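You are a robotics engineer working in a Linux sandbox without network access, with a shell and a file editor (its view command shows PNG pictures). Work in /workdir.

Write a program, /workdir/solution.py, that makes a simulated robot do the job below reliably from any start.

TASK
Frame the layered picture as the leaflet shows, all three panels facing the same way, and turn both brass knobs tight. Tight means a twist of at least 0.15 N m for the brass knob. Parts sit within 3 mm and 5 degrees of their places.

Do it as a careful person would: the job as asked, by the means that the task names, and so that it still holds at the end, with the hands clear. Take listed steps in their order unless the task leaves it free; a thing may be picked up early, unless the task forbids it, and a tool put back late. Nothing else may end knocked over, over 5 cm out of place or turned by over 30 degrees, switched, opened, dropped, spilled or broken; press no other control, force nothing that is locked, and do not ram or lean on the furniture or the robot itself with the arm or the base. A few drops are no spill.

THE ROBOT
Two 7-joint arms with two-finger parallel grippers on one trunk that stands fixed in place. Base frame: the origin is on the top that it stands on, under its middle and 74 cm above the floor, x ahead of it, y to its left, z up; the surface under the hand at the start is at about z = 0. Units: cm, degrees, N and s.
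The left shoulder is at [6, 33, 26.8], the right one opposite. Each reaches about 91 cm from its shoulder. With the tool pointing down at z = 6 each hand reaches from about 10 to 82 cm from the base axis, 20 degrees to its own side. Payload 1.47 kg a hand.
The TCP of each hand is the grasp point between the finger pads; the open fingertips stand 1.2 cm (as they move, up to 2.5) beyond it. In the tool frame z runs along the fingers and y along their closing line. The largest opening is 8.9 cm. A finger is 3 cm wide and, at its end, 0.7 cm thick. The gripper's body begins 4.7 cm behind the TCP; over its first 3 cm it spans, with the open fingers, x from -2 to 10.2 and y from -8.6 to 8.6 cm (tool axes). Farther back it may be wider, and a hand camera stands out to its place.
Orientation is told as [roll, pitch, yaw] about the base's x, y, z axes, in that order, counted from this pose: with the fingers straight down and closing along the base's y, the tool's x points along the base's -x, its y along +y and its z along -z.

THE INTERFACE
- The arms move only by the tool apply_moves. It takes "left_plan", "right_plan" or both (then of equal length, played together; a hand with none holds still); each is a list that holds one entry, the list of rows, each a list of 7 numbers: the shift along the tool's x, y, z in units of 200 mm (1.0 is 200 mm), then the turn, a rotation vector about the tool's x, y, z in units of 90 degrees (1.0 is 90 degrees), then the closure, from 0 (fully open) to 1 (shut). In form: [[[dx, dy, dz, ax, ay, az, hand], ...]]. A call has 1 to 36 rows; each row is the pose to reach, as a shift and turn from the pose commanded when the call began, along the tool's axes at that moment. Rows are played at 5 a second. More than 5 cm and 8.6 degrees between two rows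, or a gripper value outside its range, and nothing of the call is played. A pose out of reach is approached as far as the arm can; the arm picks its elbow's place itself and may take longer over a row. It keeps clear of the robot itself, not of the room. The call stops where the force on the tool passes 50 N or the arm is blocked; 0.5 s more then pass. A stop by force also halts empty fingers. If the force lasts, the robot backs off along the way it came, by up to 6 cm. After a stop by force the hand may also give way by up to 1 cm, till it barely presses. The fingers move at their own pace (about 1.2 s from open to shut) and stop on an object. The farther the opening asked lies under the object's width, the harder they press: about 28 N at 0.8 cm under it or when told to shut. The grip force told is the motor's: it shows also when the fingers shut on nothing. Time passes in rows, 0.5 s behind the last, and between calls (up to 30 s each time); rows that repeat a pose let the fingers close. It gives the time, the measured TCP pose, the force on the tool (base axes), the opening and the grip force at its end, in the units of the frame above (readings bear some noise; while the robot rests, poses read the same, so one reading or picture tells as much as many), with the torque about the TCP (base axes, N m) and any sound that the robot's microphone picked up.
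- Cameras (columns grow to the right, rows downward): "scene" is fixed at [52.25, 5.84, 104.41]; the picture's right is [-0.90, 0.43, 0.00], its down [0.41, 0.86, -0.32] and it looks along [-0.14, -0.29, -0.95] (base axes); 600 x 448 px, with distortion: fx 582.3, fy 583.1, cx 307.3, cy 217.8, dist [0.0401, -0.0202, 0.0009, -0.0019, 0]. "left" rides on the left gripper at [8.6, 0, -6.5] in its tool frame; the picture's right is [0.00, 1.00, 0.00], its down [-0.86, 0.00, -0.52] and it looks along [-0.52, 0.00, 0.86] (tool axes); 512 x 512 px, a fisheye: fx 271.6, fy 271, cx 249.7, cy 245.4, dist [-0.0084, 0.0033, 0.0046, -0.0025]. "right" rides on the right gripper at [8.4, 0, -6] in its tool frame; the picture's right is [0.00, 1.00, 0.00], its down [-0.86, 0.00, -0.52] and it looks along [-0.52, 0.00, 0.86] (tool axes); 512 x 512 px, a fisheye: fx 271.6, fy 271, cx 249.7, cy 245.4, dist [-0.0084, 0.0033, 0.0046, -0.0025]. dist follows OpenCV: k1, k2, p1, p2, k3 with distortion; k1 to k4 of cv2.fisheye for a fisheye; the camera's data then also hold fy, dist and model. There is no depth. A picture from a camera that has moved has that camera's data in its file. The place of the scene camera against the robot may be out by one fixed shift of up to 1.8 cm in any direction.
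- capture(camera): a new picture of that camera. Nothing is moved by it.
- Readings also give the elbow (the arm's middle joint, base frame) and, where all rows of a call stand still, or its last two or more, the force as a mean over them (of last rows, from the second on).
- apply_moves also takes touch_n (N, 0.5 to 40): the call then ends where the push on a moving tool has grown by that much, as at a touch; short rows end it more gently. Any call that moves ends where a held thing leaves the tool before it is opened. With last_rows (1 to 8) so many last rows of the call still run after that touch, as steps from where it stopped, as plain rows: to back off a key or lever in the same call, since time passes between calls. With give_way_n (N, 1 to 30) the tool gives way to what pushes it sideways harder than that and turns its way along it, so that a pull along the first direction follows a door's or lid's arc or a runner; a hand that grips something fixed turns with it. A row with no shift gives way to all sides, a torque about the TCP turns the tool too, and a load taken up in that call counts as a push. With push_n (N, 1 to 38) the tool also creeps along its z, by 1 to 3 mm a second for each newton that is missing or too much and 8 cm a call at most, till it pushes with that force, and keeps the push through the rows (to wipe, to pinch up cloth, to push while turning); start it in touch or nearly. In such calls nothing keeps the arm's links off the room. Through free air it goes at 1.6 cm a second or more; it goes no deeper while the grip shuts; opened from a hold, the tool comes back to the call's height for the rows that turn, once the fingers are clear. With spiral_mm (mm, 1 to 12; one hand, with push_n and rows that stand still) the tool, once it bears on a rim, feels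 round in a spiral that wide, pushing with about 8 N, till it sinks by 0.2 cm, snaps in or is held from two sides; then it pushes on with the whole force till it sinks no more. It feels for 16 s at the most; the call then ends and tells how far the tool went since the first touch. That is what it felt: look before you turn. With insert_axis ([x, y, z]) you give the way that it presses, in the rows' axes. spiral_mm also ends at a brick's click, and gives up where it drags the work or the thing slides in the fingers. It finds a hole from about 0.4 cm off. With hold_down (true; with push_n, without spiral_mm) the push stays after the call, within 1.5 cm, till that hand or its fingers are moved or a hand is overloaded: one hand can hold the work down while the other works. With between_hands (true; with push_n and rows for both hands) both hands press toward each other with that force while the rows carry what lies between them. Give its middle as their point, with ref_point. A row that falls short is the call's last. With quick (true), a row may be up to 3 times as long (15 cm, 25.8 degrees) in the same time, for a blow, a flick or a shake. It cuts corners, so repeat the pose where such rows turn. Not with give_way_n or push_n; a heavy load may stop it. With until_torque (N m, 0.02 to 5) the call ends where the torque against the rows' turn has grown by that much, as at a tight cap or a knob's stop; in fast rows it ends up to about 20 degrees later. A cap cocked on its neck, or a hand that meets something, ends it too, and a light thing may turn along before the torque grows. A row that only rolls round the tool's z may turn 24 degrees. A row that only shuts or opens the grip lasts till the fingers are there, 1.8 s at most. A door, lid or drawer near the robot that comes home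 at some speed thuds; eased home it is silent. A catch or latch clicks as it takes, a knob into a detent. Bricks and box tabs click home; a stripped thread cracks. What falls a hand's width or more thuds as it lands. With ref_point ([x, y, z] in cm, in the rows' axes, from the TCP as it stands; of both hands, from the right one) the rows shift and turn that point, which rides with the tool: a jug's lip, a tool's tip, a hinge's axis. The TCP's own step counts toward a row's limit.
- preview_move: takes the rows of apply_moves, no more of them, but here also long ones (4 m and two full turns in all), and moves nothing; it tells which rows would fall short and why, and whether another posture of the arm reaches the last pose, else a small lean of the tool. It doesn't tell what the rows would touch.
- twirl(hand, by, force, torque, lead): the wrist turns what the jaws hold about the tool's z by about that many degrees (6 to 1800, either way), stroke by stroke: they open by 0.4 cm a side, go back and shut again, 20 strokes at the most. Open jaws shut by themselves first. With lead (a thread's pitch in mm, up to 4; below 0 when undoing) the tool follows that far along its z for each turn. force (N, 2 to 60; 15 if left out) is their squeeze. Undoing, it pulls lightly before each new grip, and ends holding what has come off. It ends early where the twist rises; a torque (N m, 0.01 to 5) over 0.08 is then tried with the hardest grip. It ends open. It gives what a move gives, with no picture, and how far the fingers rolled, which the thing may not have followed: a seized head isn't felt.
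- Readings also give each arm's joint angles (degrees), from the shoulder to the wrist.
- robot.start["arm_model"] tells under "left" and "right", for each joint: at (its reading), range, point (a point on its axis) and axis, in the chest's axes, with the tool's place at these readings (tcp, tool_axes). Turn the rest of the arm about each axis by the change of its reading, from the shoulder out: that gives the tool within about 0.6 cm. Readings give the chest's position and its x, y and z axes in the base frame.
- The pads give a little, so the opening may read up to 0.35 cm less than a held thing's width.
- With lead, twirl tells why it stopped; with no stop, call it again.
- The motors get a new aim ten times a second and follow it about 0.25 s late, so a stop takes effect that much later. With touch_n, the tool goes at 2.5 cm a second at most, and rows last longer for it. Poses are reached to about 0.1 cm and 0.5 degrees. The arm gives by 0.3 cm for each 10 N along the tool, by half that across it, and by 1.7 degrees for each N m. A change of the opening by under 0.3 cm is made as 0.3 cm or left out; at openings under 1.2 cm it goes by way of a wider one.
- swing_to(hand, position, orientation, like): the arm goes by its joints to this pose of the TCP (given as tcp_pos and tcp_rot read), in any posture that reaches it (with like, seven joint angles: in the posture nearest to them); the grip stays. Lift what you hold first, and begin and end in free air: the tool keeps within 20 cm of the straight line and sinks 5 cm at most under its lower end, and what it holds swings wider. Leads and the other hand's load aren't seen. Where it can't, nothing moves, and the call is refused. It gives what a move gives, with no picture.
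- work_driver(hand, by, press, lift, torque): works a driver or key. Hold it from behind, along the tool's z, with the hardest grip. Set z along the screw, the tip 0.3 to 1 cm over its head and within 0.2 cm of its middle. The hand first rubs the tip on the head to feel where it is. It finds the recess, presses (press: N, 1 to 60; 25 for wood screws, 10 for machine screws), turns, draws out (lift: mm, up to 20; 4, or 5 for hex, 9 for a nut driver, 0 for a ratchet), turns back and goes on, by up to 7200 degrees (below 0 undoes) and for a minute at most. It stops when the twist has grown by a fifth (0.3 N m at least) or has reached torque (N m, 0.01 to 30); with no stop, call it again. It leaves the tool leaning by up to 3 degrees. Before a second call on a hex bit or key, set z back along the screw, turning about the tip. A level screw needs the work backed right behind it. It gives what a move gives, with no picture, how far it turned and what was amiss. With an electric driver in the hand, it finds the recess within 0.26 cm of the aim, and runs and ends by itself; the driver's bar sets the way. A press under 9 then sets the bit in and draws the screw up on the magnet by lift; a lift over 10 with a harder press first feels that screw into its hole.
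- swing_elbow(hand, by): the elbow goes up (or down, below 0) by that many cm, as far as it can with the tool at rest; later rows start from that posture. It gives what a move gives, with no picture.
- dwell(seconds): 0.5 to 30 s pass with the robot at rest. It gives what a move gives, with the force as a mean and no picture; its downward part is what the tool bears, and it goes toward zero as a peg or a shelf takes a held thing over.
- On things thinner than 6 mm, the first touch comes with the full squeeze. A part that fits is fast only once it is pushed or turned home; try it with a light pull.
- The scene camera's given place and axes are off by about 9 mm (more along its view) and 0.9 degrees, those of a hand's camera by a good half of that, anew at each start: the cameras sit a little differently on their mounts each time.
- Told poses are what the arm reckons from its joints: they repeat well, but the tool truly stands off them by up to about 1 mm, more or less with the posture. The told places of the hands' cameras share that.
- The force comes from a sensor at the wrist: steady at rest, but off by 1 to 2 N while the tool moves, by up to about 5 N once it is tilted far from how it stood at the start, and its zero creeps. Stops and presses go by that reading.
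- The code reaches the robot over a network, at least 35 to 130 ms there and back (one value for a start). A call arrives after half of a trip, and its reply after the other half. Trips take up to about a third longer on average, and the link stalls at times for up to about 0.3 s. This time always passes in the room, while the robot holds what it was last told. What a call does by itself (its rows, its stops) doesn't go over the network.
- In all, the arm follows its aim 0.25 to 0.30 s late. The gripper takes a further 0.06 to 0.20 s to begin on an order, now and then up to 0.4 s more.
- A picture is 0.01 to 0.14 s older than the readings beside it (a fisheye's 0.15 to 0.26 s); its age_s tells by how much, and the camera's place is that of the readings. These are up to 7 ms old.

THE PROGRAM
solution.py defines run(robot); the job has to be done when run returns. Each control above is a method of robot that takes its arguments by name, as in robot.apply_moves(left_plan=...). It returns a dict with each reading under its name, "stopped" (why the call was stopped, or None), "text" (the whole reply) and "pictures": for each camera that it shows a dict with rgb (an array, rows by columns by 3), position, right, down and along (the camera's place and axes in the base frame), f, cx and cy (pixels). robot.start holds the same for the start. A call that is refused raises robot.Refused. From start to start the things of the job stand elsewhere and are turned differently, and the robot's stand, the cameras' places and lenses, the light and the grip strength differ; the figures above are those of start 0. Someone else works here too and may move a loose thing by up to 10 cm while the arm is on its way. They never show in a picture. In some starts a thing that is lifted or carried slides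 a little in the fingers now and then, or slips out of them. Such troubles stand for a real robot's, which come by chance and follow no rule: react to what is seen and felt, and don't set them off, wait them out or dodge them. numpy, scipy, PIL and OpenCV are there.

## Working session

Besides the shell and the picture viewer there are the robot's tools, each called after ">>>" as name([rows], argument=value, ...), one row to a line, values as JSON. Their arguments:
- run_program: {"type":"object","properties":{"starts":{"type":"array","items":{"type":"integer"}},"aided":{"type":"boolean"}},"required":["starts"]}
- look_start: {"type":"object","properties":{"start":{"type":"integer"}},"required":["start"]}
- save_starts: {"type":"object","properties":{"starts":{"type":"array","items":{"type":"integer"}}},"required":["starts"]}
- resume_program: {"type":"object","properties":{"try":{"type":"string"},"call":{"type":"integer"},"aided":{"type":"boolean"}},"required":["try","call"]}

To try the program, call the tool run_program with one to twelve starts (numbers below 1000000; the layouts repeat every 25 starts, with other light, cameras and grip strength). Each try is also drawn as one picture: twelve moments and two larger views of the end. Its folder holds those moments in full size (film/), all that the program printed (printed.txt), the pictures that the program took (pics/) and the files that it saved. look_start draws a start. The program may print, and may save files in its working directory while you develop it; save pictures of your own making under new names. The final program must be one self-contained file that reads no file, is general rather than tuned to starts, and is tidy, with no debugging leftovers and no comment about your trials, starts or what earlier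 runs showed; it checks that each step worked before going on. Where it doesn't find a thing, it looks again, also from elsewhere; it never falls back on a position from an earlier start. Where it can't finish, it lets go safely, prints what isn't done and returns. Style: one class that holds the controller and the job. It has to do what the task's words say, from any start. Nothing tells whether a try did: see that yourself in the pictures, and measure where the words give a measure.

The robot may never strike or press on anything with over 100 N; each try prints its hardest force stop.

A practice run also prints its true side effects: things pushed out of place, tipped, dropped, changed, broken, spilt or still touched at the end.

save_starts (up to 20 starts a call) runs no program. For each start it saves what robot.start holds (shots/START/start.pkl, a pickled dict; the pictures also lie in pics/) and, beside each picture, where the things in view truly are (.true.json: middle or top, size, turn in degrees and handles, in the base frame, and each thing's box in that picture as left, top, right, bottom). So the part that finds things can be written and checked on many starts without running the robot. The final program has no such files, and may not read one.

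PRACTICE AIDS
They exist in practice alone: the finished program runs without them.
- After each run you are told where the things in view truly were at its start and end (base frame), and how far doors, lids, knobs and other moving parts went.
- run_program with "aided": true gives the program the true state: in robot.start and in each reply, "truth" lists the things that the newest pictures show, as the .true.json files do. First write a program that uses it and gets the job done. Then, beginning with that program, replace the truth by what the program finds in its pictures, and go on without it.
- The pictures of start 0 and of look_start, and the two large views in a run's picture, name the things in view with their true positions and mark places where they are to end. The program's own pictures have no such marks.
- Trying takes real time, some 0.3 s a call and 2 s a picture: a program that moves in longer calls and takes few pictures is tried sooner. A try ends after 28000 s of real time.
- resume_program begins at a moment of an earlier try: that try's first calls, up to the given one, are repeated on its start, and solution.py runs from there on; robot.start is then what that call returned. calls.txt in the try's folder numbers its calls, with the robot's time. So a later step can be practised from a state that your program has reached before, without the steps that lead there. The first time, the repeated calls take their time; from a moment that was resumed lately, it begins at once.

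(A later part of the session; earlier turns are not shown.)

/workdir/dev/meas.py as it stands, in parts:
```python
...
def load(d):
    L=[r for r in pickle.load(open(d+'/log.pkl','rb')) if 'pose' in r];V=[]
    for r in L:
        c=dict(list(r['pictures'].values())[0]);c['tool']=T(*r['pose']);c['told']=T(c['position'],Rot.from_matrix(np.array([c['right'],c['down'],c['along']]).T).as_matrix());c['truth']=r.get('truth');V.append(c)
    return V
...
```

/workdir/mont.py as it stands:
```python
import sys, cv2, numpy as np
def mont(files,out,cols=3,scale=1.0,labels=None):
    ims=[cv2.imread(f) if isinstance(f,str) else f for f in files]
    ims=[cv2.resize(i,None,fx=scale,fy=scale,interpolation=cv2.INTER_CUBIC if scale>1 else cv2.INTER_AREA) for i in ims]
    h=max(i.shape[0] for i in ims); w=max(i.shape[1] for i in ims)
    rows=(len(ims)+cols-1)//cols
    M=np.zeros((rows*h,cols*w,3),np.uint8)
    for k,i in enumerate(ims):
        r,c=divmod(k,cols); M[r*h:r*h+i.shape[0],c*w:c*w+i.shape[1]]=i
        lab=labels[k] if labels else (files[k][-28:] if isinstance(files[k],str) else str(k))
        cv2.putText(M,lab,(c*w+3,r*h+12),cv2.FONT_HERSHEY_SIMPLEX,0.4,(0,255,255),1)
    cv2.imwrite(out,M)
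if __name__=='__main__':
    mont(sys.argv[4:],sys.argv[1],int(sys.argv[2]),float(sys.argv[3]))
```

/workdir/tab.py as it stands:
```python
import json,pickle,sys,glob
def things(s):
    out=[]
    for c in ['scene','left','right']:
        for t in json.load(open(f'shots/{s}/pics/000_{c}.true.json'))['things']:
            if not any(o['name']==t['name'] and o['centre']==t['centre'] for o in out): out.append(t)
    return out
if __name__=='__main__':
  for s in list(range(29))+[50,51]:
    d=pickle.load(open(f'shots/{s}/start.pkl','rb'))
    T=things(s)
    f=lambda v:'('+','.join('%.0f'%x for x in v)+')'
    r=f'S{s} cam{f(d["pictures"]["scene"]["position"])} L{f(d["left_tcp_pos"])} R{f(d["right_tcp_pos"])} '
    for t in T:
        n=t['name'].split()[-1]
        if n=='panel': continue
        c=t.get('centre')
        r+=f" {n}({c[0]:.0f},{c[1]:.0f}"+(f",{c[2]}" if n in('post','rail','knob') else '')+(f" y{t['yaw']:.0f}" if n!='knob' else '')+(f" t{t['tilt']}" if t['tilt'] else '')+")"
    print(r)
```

```bash
cd /workdir && cat src/3_vision.py && cat dev/off.py && cat t.py
```

```text
    # ------------------------------------------------------------ seeing

    def snap(self, hand):
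        """A picture from the hand's camera, taken once the arm has come to rest."""
        self.note(self.robot.dwell(seconds=0.5))
        picture = self.robot.capture(camera=hand)['pictures'][hand]
        return self.make_view(hand, picture)

    def make_view(self, hand, picture):
        gripper = place_boxes(self.tool(hand), grown(gripper_boxes(self.width(hand))[:10], 0.12))
        robot = np.vstack([gripper, grown(TRUNK, 0.5), column_boxes(hand), self.arm_solid(OTHER[hand]),
                           arm_boxes(hand, self.joints(hand))])
        rows, columns = np.indices(picture['rgb'].shape[:2])
        inside = np.hypot(columns - picture['cx'], rows - picture['cy']) < 1.05 * picture['f']
        inside = cv2.erode(inside.astype(np.uint8), np.ones((9, 9)), borderValue=0)
        return Record(hand=hand, lens=picture, tool=self.tool(hand), robot=robot, inside=inside,
                      light=None, materials=None)

    def camera(self, view):
        return view.tool @ self.mount[view.hand]

    def nearest_views(self, views, point, count):
        """Those of the views that show the point best."""
        def cost(view):
            camera = self.camera(view)
            screens = np.vstack([view.robot] + [solid_of(t) for t in self.all_of('leaflet')])
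            unseen = (not sample(view.inside, project(view.lens, camera, point[None]))[0]
                      or hidden(point[None], camera[:3, 3], screens)[0])
            return np.linalg.norm(camera[:3, 3] - point) + 1000 * unseen + 25 * (view.hand not in self.calibrated)
        return sorted(views, key=cost)[:count]

    def find_edges(self, thing, view, camera, reach, screens):
        """Looks for the thing's edges within `reach` pixels of where its pose puts them."""
        shape = SHAPES[thing.kind]
        eye = place(inverse(thing.pose), camera[:3, 3])
        rows = np.vstack([shape.edges] + round_edges(thing.kind, eye))
        sight = unit(eye - rows[:, :3])
        first, second = np.sum(rows[:, 6:9] * sight, 1) > 0, np.sum(rows[:, 9:12] * sight, 1) > 0
        crease = first & second
        contrast = np.where(crease, rows[:, 13], rows[:, 12]).astype(int)
        inward = -rows[:, 9:12] - rows[:, 6:9] * ~crease[:, None]
        across = unit(np.cross(sight, rows[:, 3:6]))
        across *= np.where(np.sum(across * inward, 1) < 0, -1, 1)[:, None]
        points = place(thing.pose, rows[:, :3])
        across, along = across @ thing.pose[:3, :3].T, rows[:, 3:6] @ thing.pose[:3, :3].T
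        pixel, ahead, inner = project(view.lens, camera, np.stack(
            [points, points + 0.01 * along, points + 0.01 * across]))
        seen = (first | second) & (contrast != NONE) & (sample(view.inside, pixel) > 0)
        if thing.kind != 'knob':
            screens = np.vstack([screens, grown(solid_of(thing), -0.03)])
        if seen.any():
            seen[seen] = ~hidden(points[seen], camera[:3, 3], np.vstack([screens, view.robot]))
        if not seen.any():
            return None
        pixel, contrast, tangent = pixel[seen], contrast[seen], (ahead - pixel)[seen] * 100
        weight = np.minimum(np.linalg.norm(tangent, axis=1), 16) * rows[seen, 14] / 10
        tangent = unit(tangent)
        normal = tangent[:, ::-1] * (1, -1)
        scale = np.sum((inner[seen] - pixel) * normal, 1) * 100
        normal *= np.sign(scale)[:, None]

        if view.light is None:
            view.light = cv2.GaussianBlur((view.lens['rgb'] / np.float32(255)) ** np.float32(2.2), (0, 0), 0.7)
        steps = np.arange(-np.ceil(reach) - 2, np.ceil(reach) + 2.1, 0.5)
        line = pixel[:, None] + steps[:, None] * normal[:, None]
        profile = sum(sample(view.light, line + k * tangent[:, None], cv2.INTER_CUBIC) for k in (-1.5, 0, 1.5)) / 3
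        slope = np.linalg.norm(profile[:, 4:-2] - profile[:, 2:-4], axis=2)
        tone = np.log(np.maximum(profile, 0) + 0.004) / 2.2
        jump, steps = tone[:, 7:-1] - tone[:, 1:-7], steps[4:-4]
        jump = np.where((contrast == ANY)[:, None], 0.7 * np.linalg.norm(jump, axis=2),
                        np.maximum(np.sum(jump * CONTRAST[contrast][:, None], 2), 0))
        before, here, after = slope[:, :-2], slope[:, 1:-1], slope[:, 2:]
        strength = jump ** 2 / (jump ** 2 + 0.12 ** 2) * ((here >= before) & (here > after))
        best = np.arange(len(pixel)), (strength * np.exp(-(steps / reach) ** 2)).argmax(1)
        bend = np.minimum(before[best] - 2 * here[best] + after[best], -1e-9)
        offset = steps[best[1]] + np.clip(0.25 * (before[best] - after[best]) / bend, -0.25, 0.25)
        return Record(points=points[seen], gain=across[seen] * np.abs(scale)[:, None], offset=offset,
                      strength=strength[best], weight=weight)

    def fit(self, things, views, reaches=(8, 5, 3, 2, 1.5), slack=LOOSE, pivot=None, calibrate=(), instead=None):
        """Moves the things, and the mounts of the cameras to calibrate, till their edges lie on
        those in the views. Each view may be a little off as a whole, as the arm's readings are.

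        Gives the share of the edges that were met, in all (match) and in each view (matches),
        their weight less that of the missing ones (evidence), and each tool's true pose (tools).
        """
        others = [solid_of(t) for t in self.things if not any(t is u for u in [instead, *things])]
        pivots = [shift(*middle_of(t)) if pivot is None else pivot for t in things]
        tools = [view.tool for view in views]
        trusted = self.calibrated | set(calibrate)
        spread = np.concatenate([slack] * len(things) + [(1, 1, 1, 0.7, 0.7, 0.7)] * len(calibrate) + [
            np.repeat((0.035, 0.06) if view.hand in trusted else (0.4, 0.4), 3) for view in views])
        moved = np.zeros(len(spread))
        for reach in reaches:
            normal, right = np.diag(spread ** -2.0), -moved / spread ** 2
            met, total = np.zeros(len(views)), np.zeros(len(views))
            for (i, thing), (j, view) in itertools.product(enumerate(things), enumerate(views)):
                camera = tools[j] @ self.mount[view.hand]
                screens = np.vstack([boxes()] + others + [solid_of(t) for t in things if t is not thing])
                edges = self.find_edges(thing, view, camera, reach, grown(screens, -0.08))
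                if edges is None:
                    continue
                blocks = {i: (pivots[i], 1)}
                if view.hand in calibrate:
                    blocks[len(things) + calibrate.index(view.hand)] = (camera, -1)
                if thing.hand != view.hand:
                    blocks[len(things) + len(calibrate) + j] = (tools[j], -1)
                columns = np.concatenate([6 * k + np.arange(6) for k in blocks])
                slopes = np.hstack([sign * part @ frame[:3, :3] for frame, sign in blocks.values() for part in (
                    edges.gain, np.radians(np.cross(edges.points - frame[:3, 3], edges.gain)))])
                noise = max(0.4, reach / 2.5)
                weight = edges.weight * edges.strength / (noise ** 2 + edges.offset ** 2)
                normal[np.ix_(columns, columns)] += slopes.T @ (slopes * weight[:, None])
                right[columns] += slopes.T @ (weight * edges.offset)
                met[j] += np.sum(edges.weight * edges.strength * np.exp(-(edges.offset / 1.2) ** 2))
                total[j] += edges.weight.sum()
            change = np.linalg.solve(normal, right)
            moved += change
            steps = iter(change.reshape(-1, 6))
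            for thing, frame in zip(things, pivots):
                thing.pose = frame @ twist(next(steps)) @ inverse(frame) @ thing.pose
            for hand in calibrate:
                self.mount[hand] = self.mount[hand] @ twist(next(steps))
            tools = [tool @ twist(next(steps)) for tool in tools]
        return Record(match=met.sum() / (total.sum() + 1), matches=met / (total + 0.5), seen=total,
                      evidence=met.sum() - 0.35 * total.sum(), tools=tools)

    def best_pose(self, kind, poses, views, reaches=(8, 5, 3, 2, 1.5), slack=LOOSE, instead=None):
        """Fits a thing from each of the poses, and gives the one with most evidence and its fit."""
        trials = [new_thing(kind, pose) for pose in poses]
        fits = [self.fit([trial], views, reaches, slack, instead=instead) for trial in trials]
        best = int(np.argmax([fit.evidence for fit in fits]))
        return trials[best], fits[best]

    def plan_map(self, views, names, height, screens=()):
        """For each cell of the grid at this height, the share of the views that show these materials."""
        points = np.dstack([GRID, np.full(GRID.shape[:2], height, np.float32)])
        shown, total = np.zeros((2,) + GRID.shape[:2], np.float32)
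        for view in views:
            camera, usable = self.camera(view), view.inside.copy()
            for box in corners(np.vstack([view.robot, *screens])):
                outline = project(view.lens, camera, ((box[:, None] + box) / 2).reshape(-1, 3))
                if sample(view.inside, outline).any():
                    cv2.fillConvexPoly(usable, cv2.convexHull(outline.astype(np.int32)), 0)
            pixels = project(view.lens, camera, points)
            weight = sample(usable, pixels) * (2500 / np.sum((points - np.float32(camera[:3, 3])) ** 2, -1)) ** 1.5
            shown += weight * sample(self.material(view, names), pixels) / 255
            total += weight
        return shown / (total + 0.05)

    def material(self, view, names):
        if view.materials is None:
            view.materials = materials(view.lens['rgb'])
        return np.max([view.materials[name] for name in names], axis=0)

    def footprint(self, solid, margin):
        """The grid's cells that lie under the boxes."""
        mask = np.zeros(GRID.shape[:2], np.uint8)
        for box in corners(grown(solid, margin)):
            cells = np.round((box[:, :2] - GRID[0, 0]) / CELL).astype(np.int32)
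            cv2.fillConvexPoly(mask, cv2.convexHull(cells), 1)
        return mask > 0

    def open_map(self, views, names, height, without=()):
        """A plan map that leaves out the leaflet's drawings and the known things of some kinds."""
        plan = self.plan_map(views, names, height, [grown(solid_of(t)[:2], 0.7) for t in self.all_of('leaflet')])
        for thing in self.all_of(*without):
            plan[self.footprint(solid_of(thing), 0.4)] *= 0.3
        return plan

    # ------------------------------------------------------------ finding the things

    def find_leaflet(self, views):
        layers = []
        for height in (5, 13, 22):
            filled = ramp(self.plan_map(views, ['table', 'floor', 'wood'], height), 0.3, 0.1)
            filled *= ramp(self.plan_map(views, ['pale'], height), 0.15, 0.4)
            y = -9.6 + height * np.tan(np.radians(25))
            layers.append((filled, [(0.33, 0, y + 1, 40, 2), (-0.2, 0, y - 4, 40, 3),
                                    (-0.06, 25, y, 4, 2), (-0.06, -25, y, 4, 2)]))
        poses = [flat_pose(x, y, 0, yaw) for _, x, y, yaw in best_matches(layers, range(0, 360, 6), 3, 2, 6)]
        return self.accept(*self.best_pose('leaflet', poses, views, (20, 14, 10, 6, 4, 3, 2), FLAT), 0.25)

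    def find_plinth(self, views):
        plan = self.open_map(views, ['pale'], PLINTH_TOP)
        return self.find_flat('plinth', views, best_matches([(plan, framed(25, 8.5))], range(0, 180, 6), 2, 2), 0.4)

    def find_rack(self, views):
        wooden = ['wood', *PANELS]
        layers = [(self.open_map(views, wooden, 1.5), framed(21.5, 16, 2, 1.0)),
                  (self.open_map(views, PANELS, 6), [(2, 0, 0, 20, 14)])]
        return self.find_flat('rack', views, best_matches(layers, range(0, 180, 6), 3, 2, 8), 0.25)

    def find_board(self, views):
        plan = self.open_map(views, ['wood', 'brass'], 0.8, ['rack']) + 0.5 * self.open_map(views, ['black'], 2)
        (score, x, y, yaw), = best_matches([(plan, framed(25, 22, 2, 1.0))], range(0, 180, 6), 1, 2)
        return self.find_flat('board', views, [(score, x, y, yaw + k) for k in (0, 90, 180, 270)], 0.2)

    def find_flat(self, kind, views, matches, least):
        views = self.nearest_views(views, np.array([*matches[0][1:3], 2.0]), 5)
        poses = [flat_pose(x, y, 0, yaw) for _, x, y, yaw in matches]
        return self.accept(*self.best_pose(kind, poses, views, (12, 8, 5, 3, 2, 1.5), FLAT), least)

    def find_rail(self, views):
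        plan = self.open_map(views, ['black'], 2, ['rack'])
        trials = []
        for score, x, y, yaw in best_matches([(plan, framed(22.6, 4.6))], range(0, 180, 4), 3):
            if score > 0.35:
                near = self.nearest_views(views, np.array([x, y, 2.0]), 5)
                trials.append(self.best_pose('rail', [flat_pose(x, y, z, yaw) for z in (1.2, 2.4)], near))
        return self.accept_best(trials, 0.45)

    def find_post(self, views):
        known, trials = ['rack', 'rail', 'post'], []
        upright = np.min([self.open_map(views, ['black'], z, known) for z in (5, 9, 13)], axis=0)
        for score, x, y, _ in best_matches([(upright, [(1, 0, 0, 2.5, 2.5)])], [0], 2):
            if score > 0.5:
                poses = [flat_pose(x, y, 2.1, yaw) @ shift(-0.2) for yaw in range(0, 180, 30)]
                trials.append(self.best_pose('post', poses, self.nearest_views(views, np.array([x, y, 9]), 5)))
        plan = self.open_map(views, ['black'], 2.5, known)
        for score, x, y, yaw in best_matches([(plan, framed(12.5, 4.6))], range(0, 180, 6), 3):
            if score > 0.3:
                poses = [flat_pose(x, y, z, yaw + k) @ turn('y', -90) @ shift(-0.2, 0, -POST_HEIGHT / 2)
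                         for k in (0, 180) for z in (1.5, 3.3)]
                trials.append(self.best_pose('post', poses, self.nearest_views(views, np.array([x, y, 3]), 5),
                                             (10, 7, 5, 3, 2, 1.5)))
        return self.accept_best(trials, 0.4)

    def find_knob(self, views):
        plan, trials = self.open_map(views, ['brass'], 1.8, ['rack', 'knob']), []
        for score, x, y, _ in best_matches([(plan, [(1, 0, 0, 2, 2)])], [0], 3):
            if score > 0.25:
                poses = [pose_along((x, y, 1.7), axis, X) for axis in (Z, X, -X, Y, -Y)]
                trials.append(self.best_pose('knob', poses, self.nearest_views(views, np.array([x, y, 2]), 5),
                                             (5, 3, 2, 1.5)))
        return self.accept_best(trials, 0.35)

    def accept_best(self, trials, least):
        """Takes the best of the fitted things that is not one of those already known."""
        fresh = [(thing, fit) for thing, fit in trials if all(
            np.linalg.norm(middle_of(thing) - middle_of(t)) > 1.8 for t in self.all_of(thing.kind))]
        return self.accept(*max(fresh, key=lambda trial: trial[1].match), least) if fresh else None

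    def accept(self, thing, fit, least):
        if fit.match < least:
            return None
        self.things.append(thing)
        return thing

import sys,glob,pickle,time,os
sys.path.insert(0,'/workdir')
import numpy as np,cv2
from mont import mont
np.set_printoptions(precision=2,suppress=True,linewidth=170)
STUB='''
class PictureFramer:
    def __init__(self): self.things=[];self.calibrated=set();self.mount={}
    def all_of(self,*k): return [t for t in self.things if t.kind in k]
    def tool(self,h): return make_pose(self.reading[h+'_tcp_pos'],Rotation.from_euler('xyz',self.reading[h+'_tcp_rot'],degrees=True).as_matrix())@TOOL_DOWN
    def width(self,h): return self.reading[h+'_grip_width']
    def joints(self,h): return np.array(self.reading[h+'_joint angles'])
    def arm_solid(self,h): return np.vstack([column_boxes(h),arm_boxes(h,self.joints(h)),place_boxes(self.tool(h),gripper_boxes(self.width(h)))])
'''
exec(compile(open('/workdir/src/1_base.py').read()+STUB+open('/workdir/src/3_vision.py').read(),'sol','exec'))
def overlay(F,view,things=None,scale=2,crop=None):
    im=cv2.resize((255*(view.lens['rgb'][:,:,::-1]/255.)**.7).astype(np.uint8),None,fx=scale,fy=scale,interpolation=cv2.INTER_CUBIC)
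    cam=F.camera(view)
    for t in things or F.things:
        e=F.find_edges(t,view,cam,2,grown(np.vstack([boxes()]+[solid_of(u) for u in F.things if u is not t]),-.08))
        if e is None: continue
        for p,o,s in zip(project(view.lens,cam,e.points),e.offset,e.strength):
            cv2.circle(im,tuple(np.round((p+.5)*scale-.5).astype(int)),1,(0,255,0) if abs(o)<1 and s>.4 else (0,0,255),-1)
    return im[:400*scale]
def survey(d):
    F=PictureFramer();V=[]
    for r in pickle.load(open(d+'/log.pkl','rb')):
        (h,c),=r['pictures'].items();F.reading=r['reading']
        if h not in F.mount: F.mount[h]=inverse(F.tool(h))@make_pose(c['position'],Rotation.from_matrix(np.column_stack([c['right'],c['down'],c['along']])).as_matrix())
        V.append(F.make_view(h,c))
    return F,V
exec(open('dev/off.py').read())
from tab import things
acc=PictureFramer.accept
def accept(s,t,f,l): s.m=f.match; return acc(s,t,f,l)
PictureFramer.accept=accept
out=[]
for d in sorted(glob.glob('runs/008*'))[:int(sys.argv[1])]:
    F,V=survey(d);th=things(int(d[-3:])%25);s=d[-3:];t00=time.time()
    for k in ['leaflet','plinth','cal','rack','board','rail','post','post','knob','knob']:
        t0=time.time()
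        if k=='cal':
            f=F.fit(F.all_of('plinth'),V,(10,6,4,3,2,1.5),FLAT,calibrate=HANDS);F.calibrated=set(HANDS);s+=f' cal {f.match:.2f} {F.mount["right"][:3,3]} {F.mount["left"][:3,3]}';continue
        F.m=0;t=getattr(F,'find_'+k)(V)
        if t is None: s+=f' {k} NONE {F.m:.2f}';continue
        e=min((np.linalg.norm(middle_of(t)-u['centre']) for u in th if u['name'].endswith(k)),default=-1)
        s+=f' |{k[:4]} {e:.2f} m{F.m:.2f}'
    print(s,f'{time.time()-t00:.0f}s')
    out+=[overlay(F,V[i],scale=2) for i in (7,6)]
mont(out[:4],'v/a.png',2,.8)
```

```bash
cd /workdir && cat dev/survey_only.py && cat dev/meas.py && cat mont.py tab.py && python3 tab.py | head -40
```

```text
import numpy as np, cv2, pickle, time, os, sys
from scipy.spatial.transform import Rotation as Rot
R0=np.diag([-1.,1,-1])
def unit(v): v=np.asarray(v,float); return v/np.linalg.norm(v)
class X:
    def __init__(s,robot):
        s.r=robot; s.last=robot.start; s.grip={'left':0.,'right':0.}; s.log=[]
        s.cam={}
        for h in ('left','right'):
            if h in robot.start['pictures']:
                p,R=s.pose(h); c=robot.start['pictures'][h]
                s.cam[h]=(R.T@(c['position']-p), R.T@np.array([c['right'],c['down'],c['along']]).T)
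    def pose(s,h):
        return np.array(s.last[h+'_tcp_pos'],float), Rot.from_euler('xyz',s.last[h+'_tcp_rot'],degrees=True).as_matrix()@R0
    def move(s,h,p,R=None,g=None,step=4.,**k):
        while True:
            p0,Ra=s.pose(h)
            if R is None: R=Ra
            if g is not None: s.grip[h]=g
            d=Ra.T@(np.asarray(p,float)-p0); w=Rot.from_matrix(Ra.T@R).as_rotvec(degrees=True)
            n=int(max(1,np.ceil(np.linalg.norm(d)/step),np.ceil(np.linalg.norm(w)/8)))
            rows=[[*map(float,d*i/n/20),*map(float,w*i/n/90),s.grip[h]] for i in range(1,min(n,36)+1)]
            s.last=s.r.apply_moves(**{h+'_plan':[rows]},**k)
            if n<=36 or s.last['stopped']: break
        q,Rq=s.pose(h)
        0 and print('move',h,np.round(p,2),'err',np.round(q-p,2),np.round(Rot.from_matrix(Rq@R.T).as_rotvec(degrees=True),2),s.last['stopped'],s.last[h+'_joint angles'],s.last[h+'_wrist_force'],s.last[h+'_grip_width'],s.last['time_s'])
        return s.last
    def swing(s,h,p,R,like=None):
        k={} if like is None else {'like':[float(a) for a in like]}
        try:
            s.last=s.r.swing_to(hand=h,position=[float(a) for a in p],orientation=[float(a) for a in Rot.from_matrix(R@R0.T).as_euler('xyz',degrees=True)],**k)
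        except s.r.Refused as e:
            print('refused',e); return False
        q,Rq=s.pose(h)
        0 and print('swing',h,np.round(p,2),'err',np.round(q-p,2),np.round(Rot.from_matrix(Rq@R.T).as_rotvec(degrees=True),2),s.last['stopped'],s.last[h+'_joint angles'],s.last['time_s'])
        return True
    def campose(s,h,eye,target,up):
        z=unit(np.array(target,float)-eye); x=unit(np.cross(z,up)); y=np.cross(z,x)
        Rc=np.array([x,y,z]).T; t,Rt=s.cam[h]
        R=Rot.from_matrix(Rc@Rt.T).as_matrix()
        return np.array(eye,float)-R@t,R
    def snap(s,c):
        t=time.time(); r=s.r.capture(camera=c); s.log.append(r); return r
    def save(s): pickle.dump(s.log,open('log.pkl','wb'))
def down(yaw): return Rot.from_euler('z',yaw,degrees=True).as_matrix()@R0
LO=np.array([-175,-116,-175,-3,-175,-95,-175.]);HI=np.array([175,118,175,181,175,178,175.])
def rz(a):
    a=np.radians(a);c,s=np.cos(a),np.sin(a);M=np.zeros(np.shape(a)+(3,3));M[...,0,0]=c;M[...,1,1]=c;M[...,0,1]=-s;M[...,1,0]=s;M[...,2,2]=1;return M
def ry(a):
    a=np.radians(a);c,s=np.cos(a),np.sin(a);M=np.zeros(np.shape(a)+(3,3));M[...,0,0]=c;M[...,2,2]=c;M[...,0,2]=s;M[...,2,0]=-s;M[...,1,1]=1;return M
def ik_all(h,p,R):
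    sg=np.array([-1,1,-1,1,-1,1,-1]) if h=='left' else np.ones(7)
    S=np.array([6,33 if h=='left' else -33,26.8])
    q7=np.arange(-174,175,2.)
    R6=R@np.diag([-1.,-1,1])@rz(-q7)
    W=p-S-R6@np.array([-7.6,0,24.68]); d=np.linalg.norm(W,axis=1)
    a=np.array([5.25,0,29.3]);b=np.array([-7.75,0,34.25]);la,lb=np.linalg.norm(a),np.linalg.norm(b)
    c=(d*d-la*la-lb*lb)/(2*la*lb); ok=abs(c)<0.995
    q7,R6,W,d,c=q7[ok],R6[ok],W[ok],d[ok],c[ok]
    q4=np.degrees(np.arccos(c)+np.arctan2(5.25,29.3)+np.arctan2(7.75,34.25))
    R34=ry(q4);w3=(a+R34@b)/d[:,None];z3=R34[:,:,2];k=(w3*z3).sum(1);w=W/d[:,None]
    A=(w*R6[:,:,2]).sum(1);B=-(w*R6[:,:,0]).sum(1);n=np.hypot(A,B)
    out=[]
    for s in(1,-1):
        q6=np.arctan2(B,A)+s*np.arccos(np.clip(k/n,-1,1))
        z5=np.cos(q6)[:,None]*R6[:,:,2]-np.sin(q6)[:,None]*R6[:,:,0]
        def fr(u,v):
            y=np.cross(u,v);y/=np.linalg.norm(y,axis=1)[:,None];return np.stack([u,y,np.cross(u,y)],2)
        R3=fr(w,z5)@fr(w3,z3).transpose(0,2,1)
        M=(R3@R34).transpose(0,2,1)@R6
        q5=np.arctan2(-M[:,0,1],M[:,1,1])
        for t in(1,-1):
            q=np.stack([np.arctan2(t*R3[:,1,2],t*R3[:,0,2]),t*np.arccos(np.clip(R3[:,2,2],-1,1)),np.arctan2(t*R3[:,2,1],-t*R3[:,2,0]),np.radians(q4),q5,q6,np.radians(q7)],1)
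            q=(np.degrees(q)*sg+180)%360-180
            out.append(q[(abs(k)<n)&(q>LO+3).all(1)&(q<HI-3).all(1)])
    return np.concatenate(out)
def ik(h,p,R):
    Q=ik_all(h,p,R)
    if not len(Q): return None
    c=Q[:,2]**2+0.3*Q[:,4]**2
    return Q[c.argmin()]
def go(x,h,p,R):
    q=ik(h,np.array(p,float),R)
    return q is not None and x.swing(h,p,R,q)
def view(x,h,eye,target,up=[0,0,-1]):
    p,R=x.campose(h,np.array(eye,float),target,up)
    if go(x,h,p,R):
        r=x.snap(h); r['pose']=x.pose(h); r['reading']=x.last
def ik(h,p,R):
    Q=ik_all(h,p,R)
    Q=Q[(abs(Q[:,2])<45)&(abs(Q[:,0])<100)]
    if not len(Q): return None
    c=Q[:,2]**2+0.3*Q[:,4]**2
    return Q[c.argmin()]
def run(robot):
    x=X(robot)
    x.move('left',x.pose('left')[0]*[1,1,0]+[0,0,42])
    x.move('right',x.pose('right')[0]*[1,1,0]+[0,0,42])
    def shot(h,p,R):
        if go(x,h,p,R):
            x.last['stopped'] and print(x.last['stopped']); x.last=robot.dwell(seconds=0.5)
            r=x.snap(h); r['pose']=x.pose(h); r['reading']=x.last
    def stop(h,r,az,turn=0,z=40):
        S=np.array([6,33 if h=='left' else -33,z]); shot(h,S+rz(az)@[r,0,0],down(180+az+turn))
    stop('right',46,-48,-40)
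    stop('left',46,-50); stop('left',34,-60,60); stop('left',34,-35,30)
    stop('right',60,-38,0,36); stop('right',60,-15,0,36); stop('right',36,-25,100); stop('right',42,25); stop('right',32,0,-30)
    x.save()
import pickle,numpy as np,cv2,sys
from scipy.spatial.transform import Rotation as Rot
from scipy.optimize import least_squares
sys.path.insert(0,'/workdir')
from mont import mont
np.set_printoptions(precision=3,suppress=True,linewidth=170)
def T(p=(0,0,0),R=np.eye(3)):
    M=np.eye(4);M[:3,:3]=R;M[:3,3]=p;return M
def X(x): return T(x[:3],Rot.from_rotvec(x[3:6],degrees=True).as_matrix())
def ap(M,P): return P@M[:3,:3].T+M[:3,3]
def proj(c,C,P):
    q=(P-C[:3,3])@C[:3,:3];r=np.hypot(q[:,0],q[:,1]);t=np.arctan2(r,q[:,2]);k=c['dist']
    s=t*(1+k[0]*t**2+k[1]*t**4+k[2]*t**6+k[3]*t**8)/r
    return np.stack([c['cx']+c['f']*s*q[:,0],c['cy']+c['fy']*s*q[:,1]],1)
def load(d):
    L=[r for r in pickle.load(open(d+'/log.pkl','rb')) if 'pose' in r];V=[]
    for r in L:
        c=dict(list(r['pictures'].values())[0]);c['tool']=T(*r['pose']);c['told']=T(c['position'],Rot.from_matrix(np.array([c['right'],c['down'],c['along']]).T).as_matrix());c['truth']=r.get('truth');V.append(c)
    return V
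def hidden(P,eye,boxes):
    d=eye-P;h=np.zeros(len(P),bool)
    for lo,hi in boxes:
        a=(np.array(lo)+0.02-P)/d;b=(np.array(hi)-0.02-P)/d
        t0=np.minimum(a,b).max(1);t1=np.maximum(a,b).min(1);h|=(t0<t1)&(t1>0)&(t0<1)
    return h
def seg(a,b,n):
    a=np.array(a,float);b=np.array(b,float);t=(np.arange(n)+1)/(n+1);return np.c_[a+t[:,None]*(b-a),np.tile((b-a)/np.linalg.norm(b-a),(n,1))]
def rect(x0,x1,y0,y1,z,nx,ny): return np.r_[seg([x0,y0,z],[x1,y0,z],nx),seg([x0,y1,z],[x1,y1,z],nx),seg([x0,y0,z],[x0,y1,z],ny),seg([x1,y0,z],[x1,y1,z],ny)]
def circ(c,r,n):
    a=np.arange(n)*2*np.pi/n;return np.c_[c+r*np.c_[np.cos(a),np.sin(a),0*a],-np.sin(a),np.cos(a),0*a]
def plinth(d,eye):
    L,W,s,a,b=d
    return np.r_[rect(-L/2,L/2,-W/2,W/2,0,30,15),rect(s-a/2,s+a/2,-b/2,b/2,0,3,8),rect(-s-a/2,-s+a/2,-b/2,b/2,0,3,8)],[]
def rail(d,eye):
    L,W,s,r=d
    return np.r_[rect(-L/2,L/2,-W/2,W/2,.8,30,10),rect(-L/2,L/2,-W/2,W/2,-.8,30,10),circ([s,0,.8],r,12),circ([-s,0,.8],r,12)],[([-L/2,-W/2,-.8],[L/2,W/2,.8])]
def post(d,eye):
    H,W,xb,xg,xr,g,pitch,rs,hs,tx,ty,th,t0=d
    E=[];B=[([-xb,-W/2,0],[xg,W/2,H]),([t0-tx/2,-ty/2,-th],[t0+tx/2,ty/2,0.1]),([-.2,-.2,H],[.2,.2,H+hs])]
    ys=[-W/2,-pitch-g/2,-pitch+g/2,-g/2,g/2,pitch-g/2,pitch+g/2,W/2]
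    for z in(0,H):
        E+=[seg([-xb,-W/2,z],[-xb,W/2,z],10),seg([-xb,-W/2,z],[xr,-W/2,z],5),seg([-xb,W/2,z],[xr,W/2,z],5)]
        for k in range(7): E.append(seg([xg if k%2 else xr,ys[k],z],[xg if k%2 else xr,ys[k+1],z],2))
        for y in ys[1:-1]: E.append(seg([xg,y,z],[xr,y,z],2))
    for k in range(4): B.append(([xg-.1,ys[2*k],0],[xr,ys[2*k+1],H]))
    for y in ys: E.append(seg([xr,y,0],[xr,y,H],15 if abs(y)>2.1 else 5))
    for y in(-W/2,W/2): E.append(seg([-xb,y,0],[-xb,y,H],15))
    n=np.array([-eye[1],eye[0],0]);n/=np.linalg.norm(n)
    for s in(1,-1): E.append(seg(s*rs*n+[0,0,H],s*rs*n+[0,0,H+hs],8))
    E.append(circ([0,0,H+hs],rs,8))
    E.append(rect(t0-tx/2,t0+tx/2,-ty/2,ty/2,-th,3,8))
    for s in(1,-1):
        for u in(1,-1): E.append(seg([t0+s*tx/2,u*ty/2,0],[t0+s*tx/2,u*ty/2,-th],5))
    return np.concatenate(E),B
mask=np.zeros((512,512),np.uint8);cv2.circle(mask,(250,246),285,1,-1);mask[375:]=0;mask[275:,:175]=0;mask[275:,330:]=0;mask[:4]=0;mask[:,:4]=0;mask[:,-4:]=0
def samp(im,uv): return cv2.remap(im,uv[...,0].astype(np.float32),uv[...,1].astype(np.float32),cv2.INTER_CUBIC)
def solve(V,objs,dims,m0,gamma=1.0,free=True,show=None,jit=(0.03,0.05)):
    nom=np.linalg.inv(V[0]['tool'])@V[0]['told']
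    used=sorted({i for o in objs for i in o[2]});keys=list(dims)
    sl={};n=6+6*len(objs)+6*len(used)
    for k in keys: sl[k]=slice(n,n+len(dims[k]));n+=len(dims[k])
    x=np.r_[m0,np.zeros(6*len(objs)+6*len(used)),*[dims[k] for k in keys]];x0=x.copy()
    sd=np.r_[np.ones(6)*3,np.ones(6*len(objs))*3,np.tile([jit[0]]*3+[jit[1]]*3,len(used)),np.ones(n-6-6*len(objs)-6*len(used))*(0.5 if free else 1e-3)]
    cam=lambda x,i:V[i]['tool']@X(x[6+6*len(objs)+6*used.index(i):])@nom@X(x)
    ims={i:cv2.GaussianBlur((V[i]['rgb']/255.).astype(np.float32)**gamma,(0,0),0.7) for i in used}
    for rng in(8,5,3,2,1.5):
        obs=[]
        for k,(f,M,vs) in enumerate(objs):
            M=M@X(x[6+6*k:])
            for i in vs:
                C=cam(x,i);eye=ap(np.linalg.inv(M),C[:3,3]);E,B=f(x[sl[f]],eye)
                u=proj(V[i],C,ap(M,E[:,:3]));t=proj(V[i],C,ap(M,E[:,:3]+.01*E[:,3:]))-u;t/=np.linalg.norm(t,axis=1)[:,None];nn=t[:,::-1]*[1,-1]
                s=np.arange(-rng-.75,rng+.8,.25)
                pr=sum(samp(ims[i],u[:,None]+s[:,None]*nn[:,None]+o*t[:,None]) for o in(-1.5,0,1.5))/3
                g=np.linalg.norm(pr[:,4:]-pr[:,:-4],axis=2);s=s[2:-2];j=(g*np.exp(-.5*(s/rng)**2*(rng>2)))[:,1:-1].argmax(1)+1;r=np.arange(len(j))
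                a,b,c=g[r,j-1],g[r,j],g[r,j+1];off=s[j]+.25*np.clip(.5*(a-c)/(a-2*b+c-1e-9),-1,1)
                ok=(b>0.03*pr.mean((1,2))**(1-1/gamma)*gamma)&(abs(off)<rng)&~hidden(E[:,:3],eye,B)&(samp(mask,u[None])[0]>0)
                obs.append((k,i,eye,ok,(u+off[:,None]*nn)[ok],nn[ok]))
        def res(x,split=False):
            out=[]
            for k,i,eye,ok,u,nn in obs:
                f,M,_=objs[k];out.append(((proj(V[i],cam(x,i),ap(M@X(x[6+6*k:]),f(x[sl[f]],eye)[0][ok,:3]))-u)*nn).sum(1))
            return out if split else np.concatenate(out)
        for it in range(3):
            r=res(x)
            if it==0: J=np.array([(res(x+1e-4*e)-r)/1e-4 for e in np.eye(len(x))]).T
            w=1/(1+(r/(rng/5))**2)/0.3**2;H=J.T@(J*w[:,None])+np.diag(1/sd**2)
            x=x-np.linalg.solve(H,J.T@(w*r)+(x-x0)/sd**2)
    print('med',np.median(abs(res(x))),'mount',x[:6],(nom@X(x))[:3,3])
    for k,(f,M,vs) in enumerate(objs):
        M=M@X(x[6+6*k:]);print(f.__name__,M[:3,3],Rot.from_matrix(M[:3,:3]).as_euler('xyz',degrees=True))
    for k in keys: print(k.__name__,x[sl[k]])
    print('jitter',x[6+6*len(objs):6+6*len(objs)+6*len(used)].reshape(-1,6).std(0))
    if show:
        out=[]
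        for i in show:
            im=cv2.resize((255*(V[i]['rgb'][:,:,::-1]/255.)**.6).astype(np.uint8),None,fx=2,fy=2,interpolation=cv2.INTER_CUBIC)
            for (k,j,eye,ok,u,nn),r in zip(obs,res(x,True)):
                if j==i:
                    for a,b,c in zip(u,r,nn): cv2.circle(im,tuple(np.round((a+b*c)*2+.5).astype(int)),1,(0,255,0) if abs(b)<.5 else (0,0,255),-1)
            out.append(im[:800,100:900])
        mont(out,'v/a.png',2,1)
    return x
def Z(a): return Rot.from_euler('z',a,degrees=True).as_matrix()
if __name__=='__main__':
    V=load('runs/006_start15')
    m0=[0.086,-0.308,0.873,-0.035,0.297,-0.31]
    print([t for t in V[15]['truth'] if 'post' in t['name']])
    a=np.radians(97);zl=np.array([np.cos(a),np.sin(a),0]);Rl=np.array([[0,0,1],np.cross(zl,[0,0,1]),zl]).T
    objs=[(plinth,T([34.7,-41.8,2.8],Z(119)),[1,2,3,4,5,6,19]),(post,T([58,-47.4,1.5],Z(50))@T([-.3,0,0]),[7,8,9,10,11,12,13,14]),(post,T([44.8,-61.2,1.8],Rl)@T([-.3,0,-6.8]),[15,16,17,18,19,20]),(rail,T([55.2,-74.9,1.6],Z(43)),[22,23,24])]
    dims={plinth:[25,8.5,9.85,1.3,3.1],post:[12.6,4.6,.7,.7,1.3,.7,1.45,.3,2.5,1.2,3,1.5,0],rail:[22.6,4.6,9.85,.38]}
    for g in(1,2.2): solve(V,objs,dims,m0,g,show=[14,18,20,23])
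import sys, cv2, numpy as np
def mont(files,out,cols=3,scale=1.0,labels=None):
    ims=[cv2.imread(f) if isinstance(f,str) else f for f in files]
    ims=[cv2.resize(i,None,fx=scale,fy=scale,interpolation=cv2.INTER_CUBIC if scale>1 else cv2.INTER_AREA) for i in ims]
    h=max(i.shape[0] for i in ims); w=max(i.shape[1] for i in ims)
    rows=(len(ims)+cols-1)//cols
    M=np.zeros((rows*h,cols*w,3),np.uint8)
    for k,i in enumerate(ims):
        r,c=divmod(k,cols); M[r*h:r*h+i.shape[0],c*w:c*w+i.shape[1]]=i
        lab=labels[k] if labels else (files[k][-28:] if isinstance(files[k],str) else str(k))
        cv2.putText(M,lab,(c*w+3,r*h+12),cv2.FONT_HERSHEY_SIMPLEX,0.4,(0,255,255),1)
    cv2.imwrite(out,M)
if __name__=='__main__':
    mont(sys.argv[4:],sys.argv[1],int(sys.argv[2]),float(sys.argv[3]))
import json,pickle,sys,glob
def things(s):
    out=[]
    for c in ['scene','left','right']:
        for t in json.load(open(f'shots/{s}/pics/000_{c}.true.json'))['things']:
            if not any(o['name']==t['name'] and o['centre']==t['centre'] for o in out): out.append(t)
    return out
if __name__=='__main__':
  for s in list(range(29))+[50,51]:
    d=pickle.load(open(f'shots/{s}/start.pkl','rb'))
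    T=things(s)
    f=lambda v:'('+','.join('%.0f'%x for x in v)+')'
    r=f'S{s} cam{f(d["pictures"]["scene"]["position"])} L{f(d["left_tcp_pos"])} R{f(d["right_tcp_pos"])} '
    for t in T:
        n=t['name'].split()[-1]
        if n=='panel': continue
        c=t.get('centre')
        r+=f" {n}({c[0]:.0f},{c[1]:.0f}"+(f",{c[2]}" if n in('post','rail','knob') else '')+(f" y{t['yaw']:.0f}" if n!='knob' else '')+(f" t{t['tilt']}" if t['tilt'] else '')+")"
    print(r)
S0 cam(52,6,104) L(51,-1,32) R(39,-54,31)  plinth(35,-15 y-124) post(16,4,9.4 y129) post(12,-14,8.3 y135) rail(27,7,1.6 y125) knob(14,12,2.0) knob(9,8,2.0) leaflet(37,-56 y135) rack(59,-37 y115) board(24,5 y129)
S1 cam(40,9,111) L(46,-1,30) R(42,-51,34)  plinth(41,-22 y-94) post(-2,10,1.2 y140 t88) post(20,-13,1.5 y45 t90) rail(34,-2,1.6 y-128) knob(13,9,2.0) knob(21,4,2.0) leaflet(33,-61 y149) board(22,2 y132) rack(62,-39 y146)
S2 cam(32,-68,110) L(46,-7,27) R(19,-71,30)  plinth(35,-39 y8) post(46,-58,1.5 y-28 t91) post(53,-54,9.1 y16) rail(64,-77,1.6 y158) knob(55,-64,2.0) knob(69,-72,2.0) leaflet(45,-4 y-39) rack(17,-21 y-41)
S3 cam(34,-111,66) L(39,-7,36) R(45,-49,33)  plinth(26,-36 y66) post(59,-64,1.7 y121 t87) post(57,-44,8.3 y-67) rail(42,-59,1.6 y-59) knob(49,-53,2.0) knob(44,-46,2.0) leaflet(36,-5 y-43) board(48,-55 y-59) rack(13,-17 y-35)
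S4 cam(59,-174,111) L(49,-5,25) R(43,-50,29)  plinth(39,-35 y165) post(68,-69,1.8 y116 t90) post(51,-52,1.8 y-45 t87) rail(46,-71,1.5 y128 t11) knob(46,-59,2.0) knob(56,-60,2.0) leaflet(44,-7 y-44) board(56,-65 y-45) rack(17,-22 y-43)
S5 cam(52,-134,101) L(46,-2,26) R(41,-49,30)  plinth(34,-40 y-147) post(61,-73,1.8 y153 t90) post(64,-53,8.3 y-55) rail(44,-69,1.6 y-29 t8) knob(72,-67,2.0) knob(56,-63,2.0) leaflet(47,-8 y-38) board(58,-66 y-47) rack(18,-22 y-53)
S6 cam(90,-36,85) L(46,-4,23) R(36,-40,34)  plinth(39,-16 y50) post(16,5,9.1 y16) post(8,-15,1.0 y-107 t90) rail(29,6,1.6 y-38) knob(10,8,2.0) knob(34,-7,1.2 t90) leaflet(35,-53 y133) board(22,3 y137) rack(59,-40 y136)
S7 cam(95,-35,88) L(39,-5,34) R(34,-51,36)  plinth(40,-25 y10) post(17,16,1.8 y82 t90) post(9,-9,8.3 y165) rail(33,5,1.6 y122) knob(24,-2,2.0) knob(26,5,2.0) leaflet(36,-58 y135) board(23,5 y122)
S8 cam(27,-63,106) L(39,-6,31) R(19,-71,27)  plinth(38,-39 y-6) post(65,-72,1.8 y126 t90) post(61,-51,8.3 y59) rail(55,-79,1.6 y153) knob(56,-68,2.0) knob(49,-55,2.0) leaflet(46,-8 y-35) rack(18,-22 y-53)
S9 cam(31,-63,104) L(39,-5,28) R(37,-52,31)  plinth(34,-41 y56) post(53,-72,3.2 y69 t79) post(68,-56,8.3 y179) rail(50,-75,1.6 y-21) knob(65,-70,2.0) knob(48,-58,2.0) leaflet(50,-6 y-34) rack(16,-20 y-60) board(57,-65 y-45)
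S10 cam(66,-122,43) L(50,-3,25) R(37,-52,35)  plinth(34,-42 y28) post(65,-74,9.1 y4) post(61,-51,1.5 y-144 t90) rail(49,-70,1.6 y-60) knob(61,-76,2.0) knob(55,-61,2.0) leaflet(41,-8 y-48) board(55,-66 y-60) rack(21,-25 y-50)
S11 cam(34,-106,69) L(39,-6,32) R(38,-47,32)  plinth(29,-32 y82) post(43,-49,1.8 y-66 t90) post(58,-39,1.0 y105 t90) rail(45,-65,1.6 y-42) knob(60,-66,2.0) knob(64,-60,2.0) leaflet(37,-4 y-45) board(50,-59 y-42) rack(11,-16 y-54)
S12 cam(65,-117,70) L(39,-5,33) R(37,-45,34)  plinth(39,-42 y129) post(73,-65,1.8 y-135 t87) post(63,-52,8.3 y61) rail(51,-75,1.5 y114 t7) knob(68,-69,2.0) knob(57,-67,2.0) leaflet(46,-9 y-48) board(57,-65 y-45) rack(16,-22 y-46)
S13 cam(105,-56,61) L(39,-3,28) R(38,-51,29)  plinth(38,-25 y-36) post(19,6,1.8 y-178 t90) post(10,-16,1.0 y48 t90) rail(34,2,1.6 y-44) knob(23,16,2.0) knob(29,-6,1.6 t26) leaflet(32,-58 y138) board(20,4 y136) rack(60,-41 y143)
S14 cam(40,-122,54) L(46,-2,28) R(36,-52,26)  plinth(42,-40 y147) post(66,-64,3.6 y140 t90) post(67,-51,8.3 y-116) rail(49,-72,1.6 y126) knob(58,-68,2.0) knob(52,-61,2.0) leaflet(41,-6 y-48) board(59,-67 y-38) rack(18,-22 y-52)
S15 cam(23,-117,61) L(39,-7,30) R(37,-53,34)  plinth(35,-42 y119) post(45,-61,1.8 y-64 t90) post(58,-47,8.3 y50) rail(55,-75,1.6 y-137) knob(53,-50,1.6 t25) knob(49,-57,2.0) leaflet(41,-8 y-59) rack(16,-22 y-54) board(57,-65 y-45)
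S16 cam(72,-177,110) L(46,-1,35) R(38,-53,36)  plinth(36,-43 y75) post(72,-68,9.1 y8) post(65,-53,8.3 y136) rail(45,-68,1.6 y159) knob(73,-75,1.2 t90) knob(55,-63,2.0) leaflet(46,-8 y-41) board(56,-66 y-50)
S17 cam(31,-71,105) L(39,-7,33) R(19,-71,27)  plinth(38,-42 y136) post(69,-70,1.8 y109 t90) post(64,-51,8.3 y16) rail(53,-77,1.6 y-9 t5) knob(46,-63,2.0) knob(50,-57,2.0) leaflet(48,-7 y-26) rack(18,-23 y-37)
S18 cam(143,-10,84) L(39,-4,29) R(40,-46,27)  plinth(43,-22 y8) post(30,-4,1.8 y123 t90) post(13,-14,8.3 y-80) rail(30,8,1.6 y129) knob(5,8,1.2 t101) knob(24,2,2.0) leaflet(30,-56 y143) board(24,3 y129) rack(62,-41 y112)
S19 cam(70,-133,97) L(46,-7,26) R(37,-52,33)  plinth(41,-48 y31) post(69,-67,1.8 y157 t90) post(68,-44,1.0 y32 t90) rail(51,-70,1.6 y-42) knob(61,-67,2.0) knob(67,-75,1.2 t90) leaflet(49,-8 y-45) board(56,-65 y-42) rack(16,-21 y-52)
S20 cam(95,-33,89) L(46,-2,35) R(42,-49,29)  plinth(39,-27 y110) post(16,-2,3.6 y-40 t90) post(9,-7,8.3 y-53) rail(30,7,1.6 y133) knob(5,5,1.2 t90) knob(27,-4,2.0) leaflet(30,-58 y124) rack(63,-41 y138) board(24,2 y133)
S21 cam(111,-29,78) L(46,-2,30) R(40,-44,34)  plinth(38,-24 y144) post(16,19,1.5 y-38 t91) post(15,-17,8.3 y-73) rail(27,9,1.6 y142) knob(7,15,1.2 t90) knob(25,0,2.0) leaflet(40,-57 y133) board(22,3 y142) rack(62,-42 y120)
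S22 cam(70,-162,133) L(46,-7,26) R(39,-48,36)  plinth(35,-41 y-21) post(66,-71,1.8 y159 t90) post(62,-48,8.3 y-179) rail(57,-77,1.6 y-38) knob(74,-66,2.0) knob(52,-58,2.0) leaflet(40,-8 y-40) rack(17,-21 y-54) board(58,-66 y-43)
S23 cam(76,-21,101) L(46,1,33) R(40,-47,29)  plinth(43,-21 y-11) post(15,1,9.4 y138) post(28,-17,3.2 y-11 t80) rail(22,11,1.6 y174) knob(32,-0,2.0) leaflet(37,-57 y138) rack(62,-42 y109) board(23,3 y138)
S24 cam(38,-154,79) L(49,-0,34) R(19,-71,32)  plinth(36,-43 y97) post(68,-70,1.8 y157 t90) post(66,-54,8.3 y161) rail(48,-68,1.6 y-64) knob(76,-68,1.2 t161) knob(58,-62,2.0) leaflet(43,-9 y-57)
S25 cam(54,4,106) L(46,-3,23) R(38,-47,30)  plinth(35,-15 y-124) post(16,4,9.4 y129) post(12,-14,8.3 y135) rail(27,7,1.6 y125) knob(14,12,2.0) knob(9,8,2.0) leaflet(37,-56 y135) board(24,5 y129) rack(59,-37 y115)
S26 cam(59,27,140) L(39,-7,35) R(45,-47,27)  plinth(41,-22 y-94) post(-2,10,1.2 y140 t88) post(20,-13,1.5 y45 t90) rail(34,-2,1.6 y-128) knob(13,9,2.0) knob(21,4,2.0) leaflet(33,-61 y149) rack(62,-39 y146) board(22,2 y132)
S27 cam(38,-82,107) L(39,-4,34) R(19,-71,29)  plinth(35,-39 y8) post(46,-58,1.5 y-28 t91) post(53,-54,9.1 y16) rail(64,-77,1.6 y158) knob(55,-64,2.0) knob(69,-72,2.0) leaflet(45,-4 y-39) rack(17,-21 y-41)
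S28 cam(64,-107,62) L(39,-7,33) R(34,-53,36)  plinth(26,-36 y66) post(59,-64,1.7 y121 t87) post(57,-44,8.3 y-67) rail(42,-59,1.6 y-59) knob(49,-53,2.0) knob(44,-46,2.0) leaflet(36,-5 y-43) board(48,-55 y-59) rack(13,-17 y-35)
S50 cam(66,-3,105) L(46,-8,27) R(37,-38,30)  plinth(35,-15 y-124) post(16,4,9.4 y129) post(12,-14,8.3 y135) rail(27,7,1.6 y125) knob(14,12,2.0) knob(9,8,2.0) leaflet(37,-56 y135) rack(59,-37 y115) board(24,5 y129)
S51 cam(41,1,112) L(46,-6,23) R(42,-46,28)  plinth(41,-22 y-94) post(-2,10,1.2 y140 t88) post(20,-13,1.5 y45 t90) rail(34,-2,1.6 y-128) knob(13,9,2.0) knob(21,4,2.0) leaflet(33,-61 y149) board(22,2 y132) rack(62,-39 y146)
```

View /workdir/start0/pics/000_scene.png

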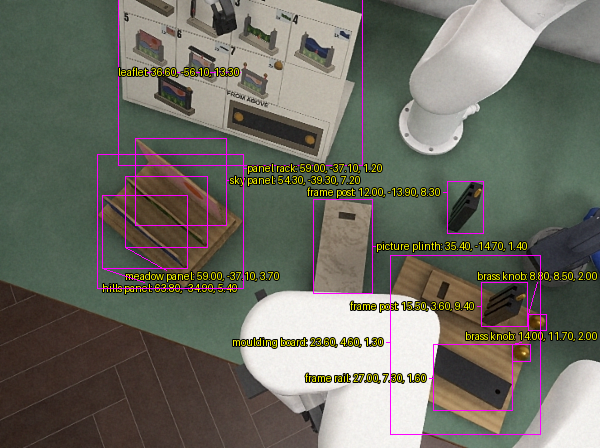

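```bash
cd /workdir && cat > t2.py <<'E'
import sys;sys.path.insert(0,'dev')
from meas import *
V=load('runs/005_start0')
print(len(V))
mont([v['rgb'][:,:,::-1].copy() for v in V],'v/a.png',6,.45)
from tab import things
for t in things(0): print(t)
E
python3 t2.py
```

```text
23
{'name': 'picture plinth', 'centre': [35.4, -14.7, 1.4], 'size': [25.0, 8.5, 2.8], 'yaw': -124.0, 'tilt': 0, 'foot_top_z': [0.0, 2.8], 'box': [313, 199, 372, 293]}
{'name': 'frame post', 'centre': [15.5, 3.6, 9.4], 'size': [2.0, 4.6, 16.6], 'yaw': 129.0, 'tilt': 0, 'foot_top_z': [1.1, 17.7], 'box': [481, 282, 527, 326]}
{'name': 'frame post', 'centre': [12.0, -13.9, 8.3], 'size': [2.0, 4.6, 16.6], 'yaw': 135.0, 'tilt': 0, 'foot_top_z': [0.0, 16.6], 'box': [447, 181, 483, 233]}
{'name': 'frame rail', 'centre': [27.0, 7.3, 1.6], 'size': [22.6, 4.6, 1.6], 'yaw': 125.0, 'tilt': 0, 'foot_top_z': [0.8, 2.4], 'box': [433, 344, 512, 410]}
{'name': 'meadow panel', 'centre': [59.0, -37.1, 3.7], 'size': [18.1, 0.4, 5.4], 'yaw': 115.0, 'tilt': 0, 'foot_top_z': [1.0, 6.4], 'box': [125, 176, 207, 247]}
{'name': 'hills panel', 'centre': [63.8, -34.9, 5.4], 'size': [18.1, 0.4, 8.8], 'yaw': 115.0, 'tilt': 0, 'foot_top_z': [1.0, 9.8], 'box': [102, 195, 187, 268]}
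{'name': 'sky panel', 'centre': [54.3, -39.3, 7.2], 'size': [18.1, 0.4, 12.4], 'yaw': 115.0, 'tilt': 0, 'foot_top_z': [1.0, 13.4], 'box': [135, 138, 226, 225]}
{'name': 'brass knob', 'centre': [14.0, 11.7, 2.0], 'size': [2.6, 2.5, 2.4], 'yaw': 13.0, 'tilt': 0, 'foot_top_z': [0.8, 3.3], 'box': [512, 344, 530, 361]}
{'name': 'brass knob', 'centre': [8.8, 8.5, 2.0], 'size': [2.6, 2.5, 2.4], 'yaw': 171.0, 'tilt': 0, 'foot_top_z': [0.8, 3.3], 'box': [528, 314, 546, 330]}
{'name': 'leaflet', 'centre': [36.6, -56.1, 13.3], 'size': [42.0, 19.3, 26.5], 'yaw': 135.0, 'tilt': 0, 'foot_top_z': [0.0, 26.5], 'box': [118, -15, 362, 165]}
{'name': 'panel rack', 'centre': [59.0, -37.1, 1.2], 'size': [21.5, 16.0, 2.4], 'yaw': 115.0, 'tilt': 0, 'foot_top_z': [0.0, 2.4], 'box': [97, 154, 243, 288]}
{'name': 'moulding board', 'centre': [23.6, 4.6, 1.3], 'size': [25.0, 22.0, 2.6], 'yaw': 129.0, 'tilt': 0, 'foot_top_z': [0.0, 2.6], 'box': [390, 255, 540, 434]}
```

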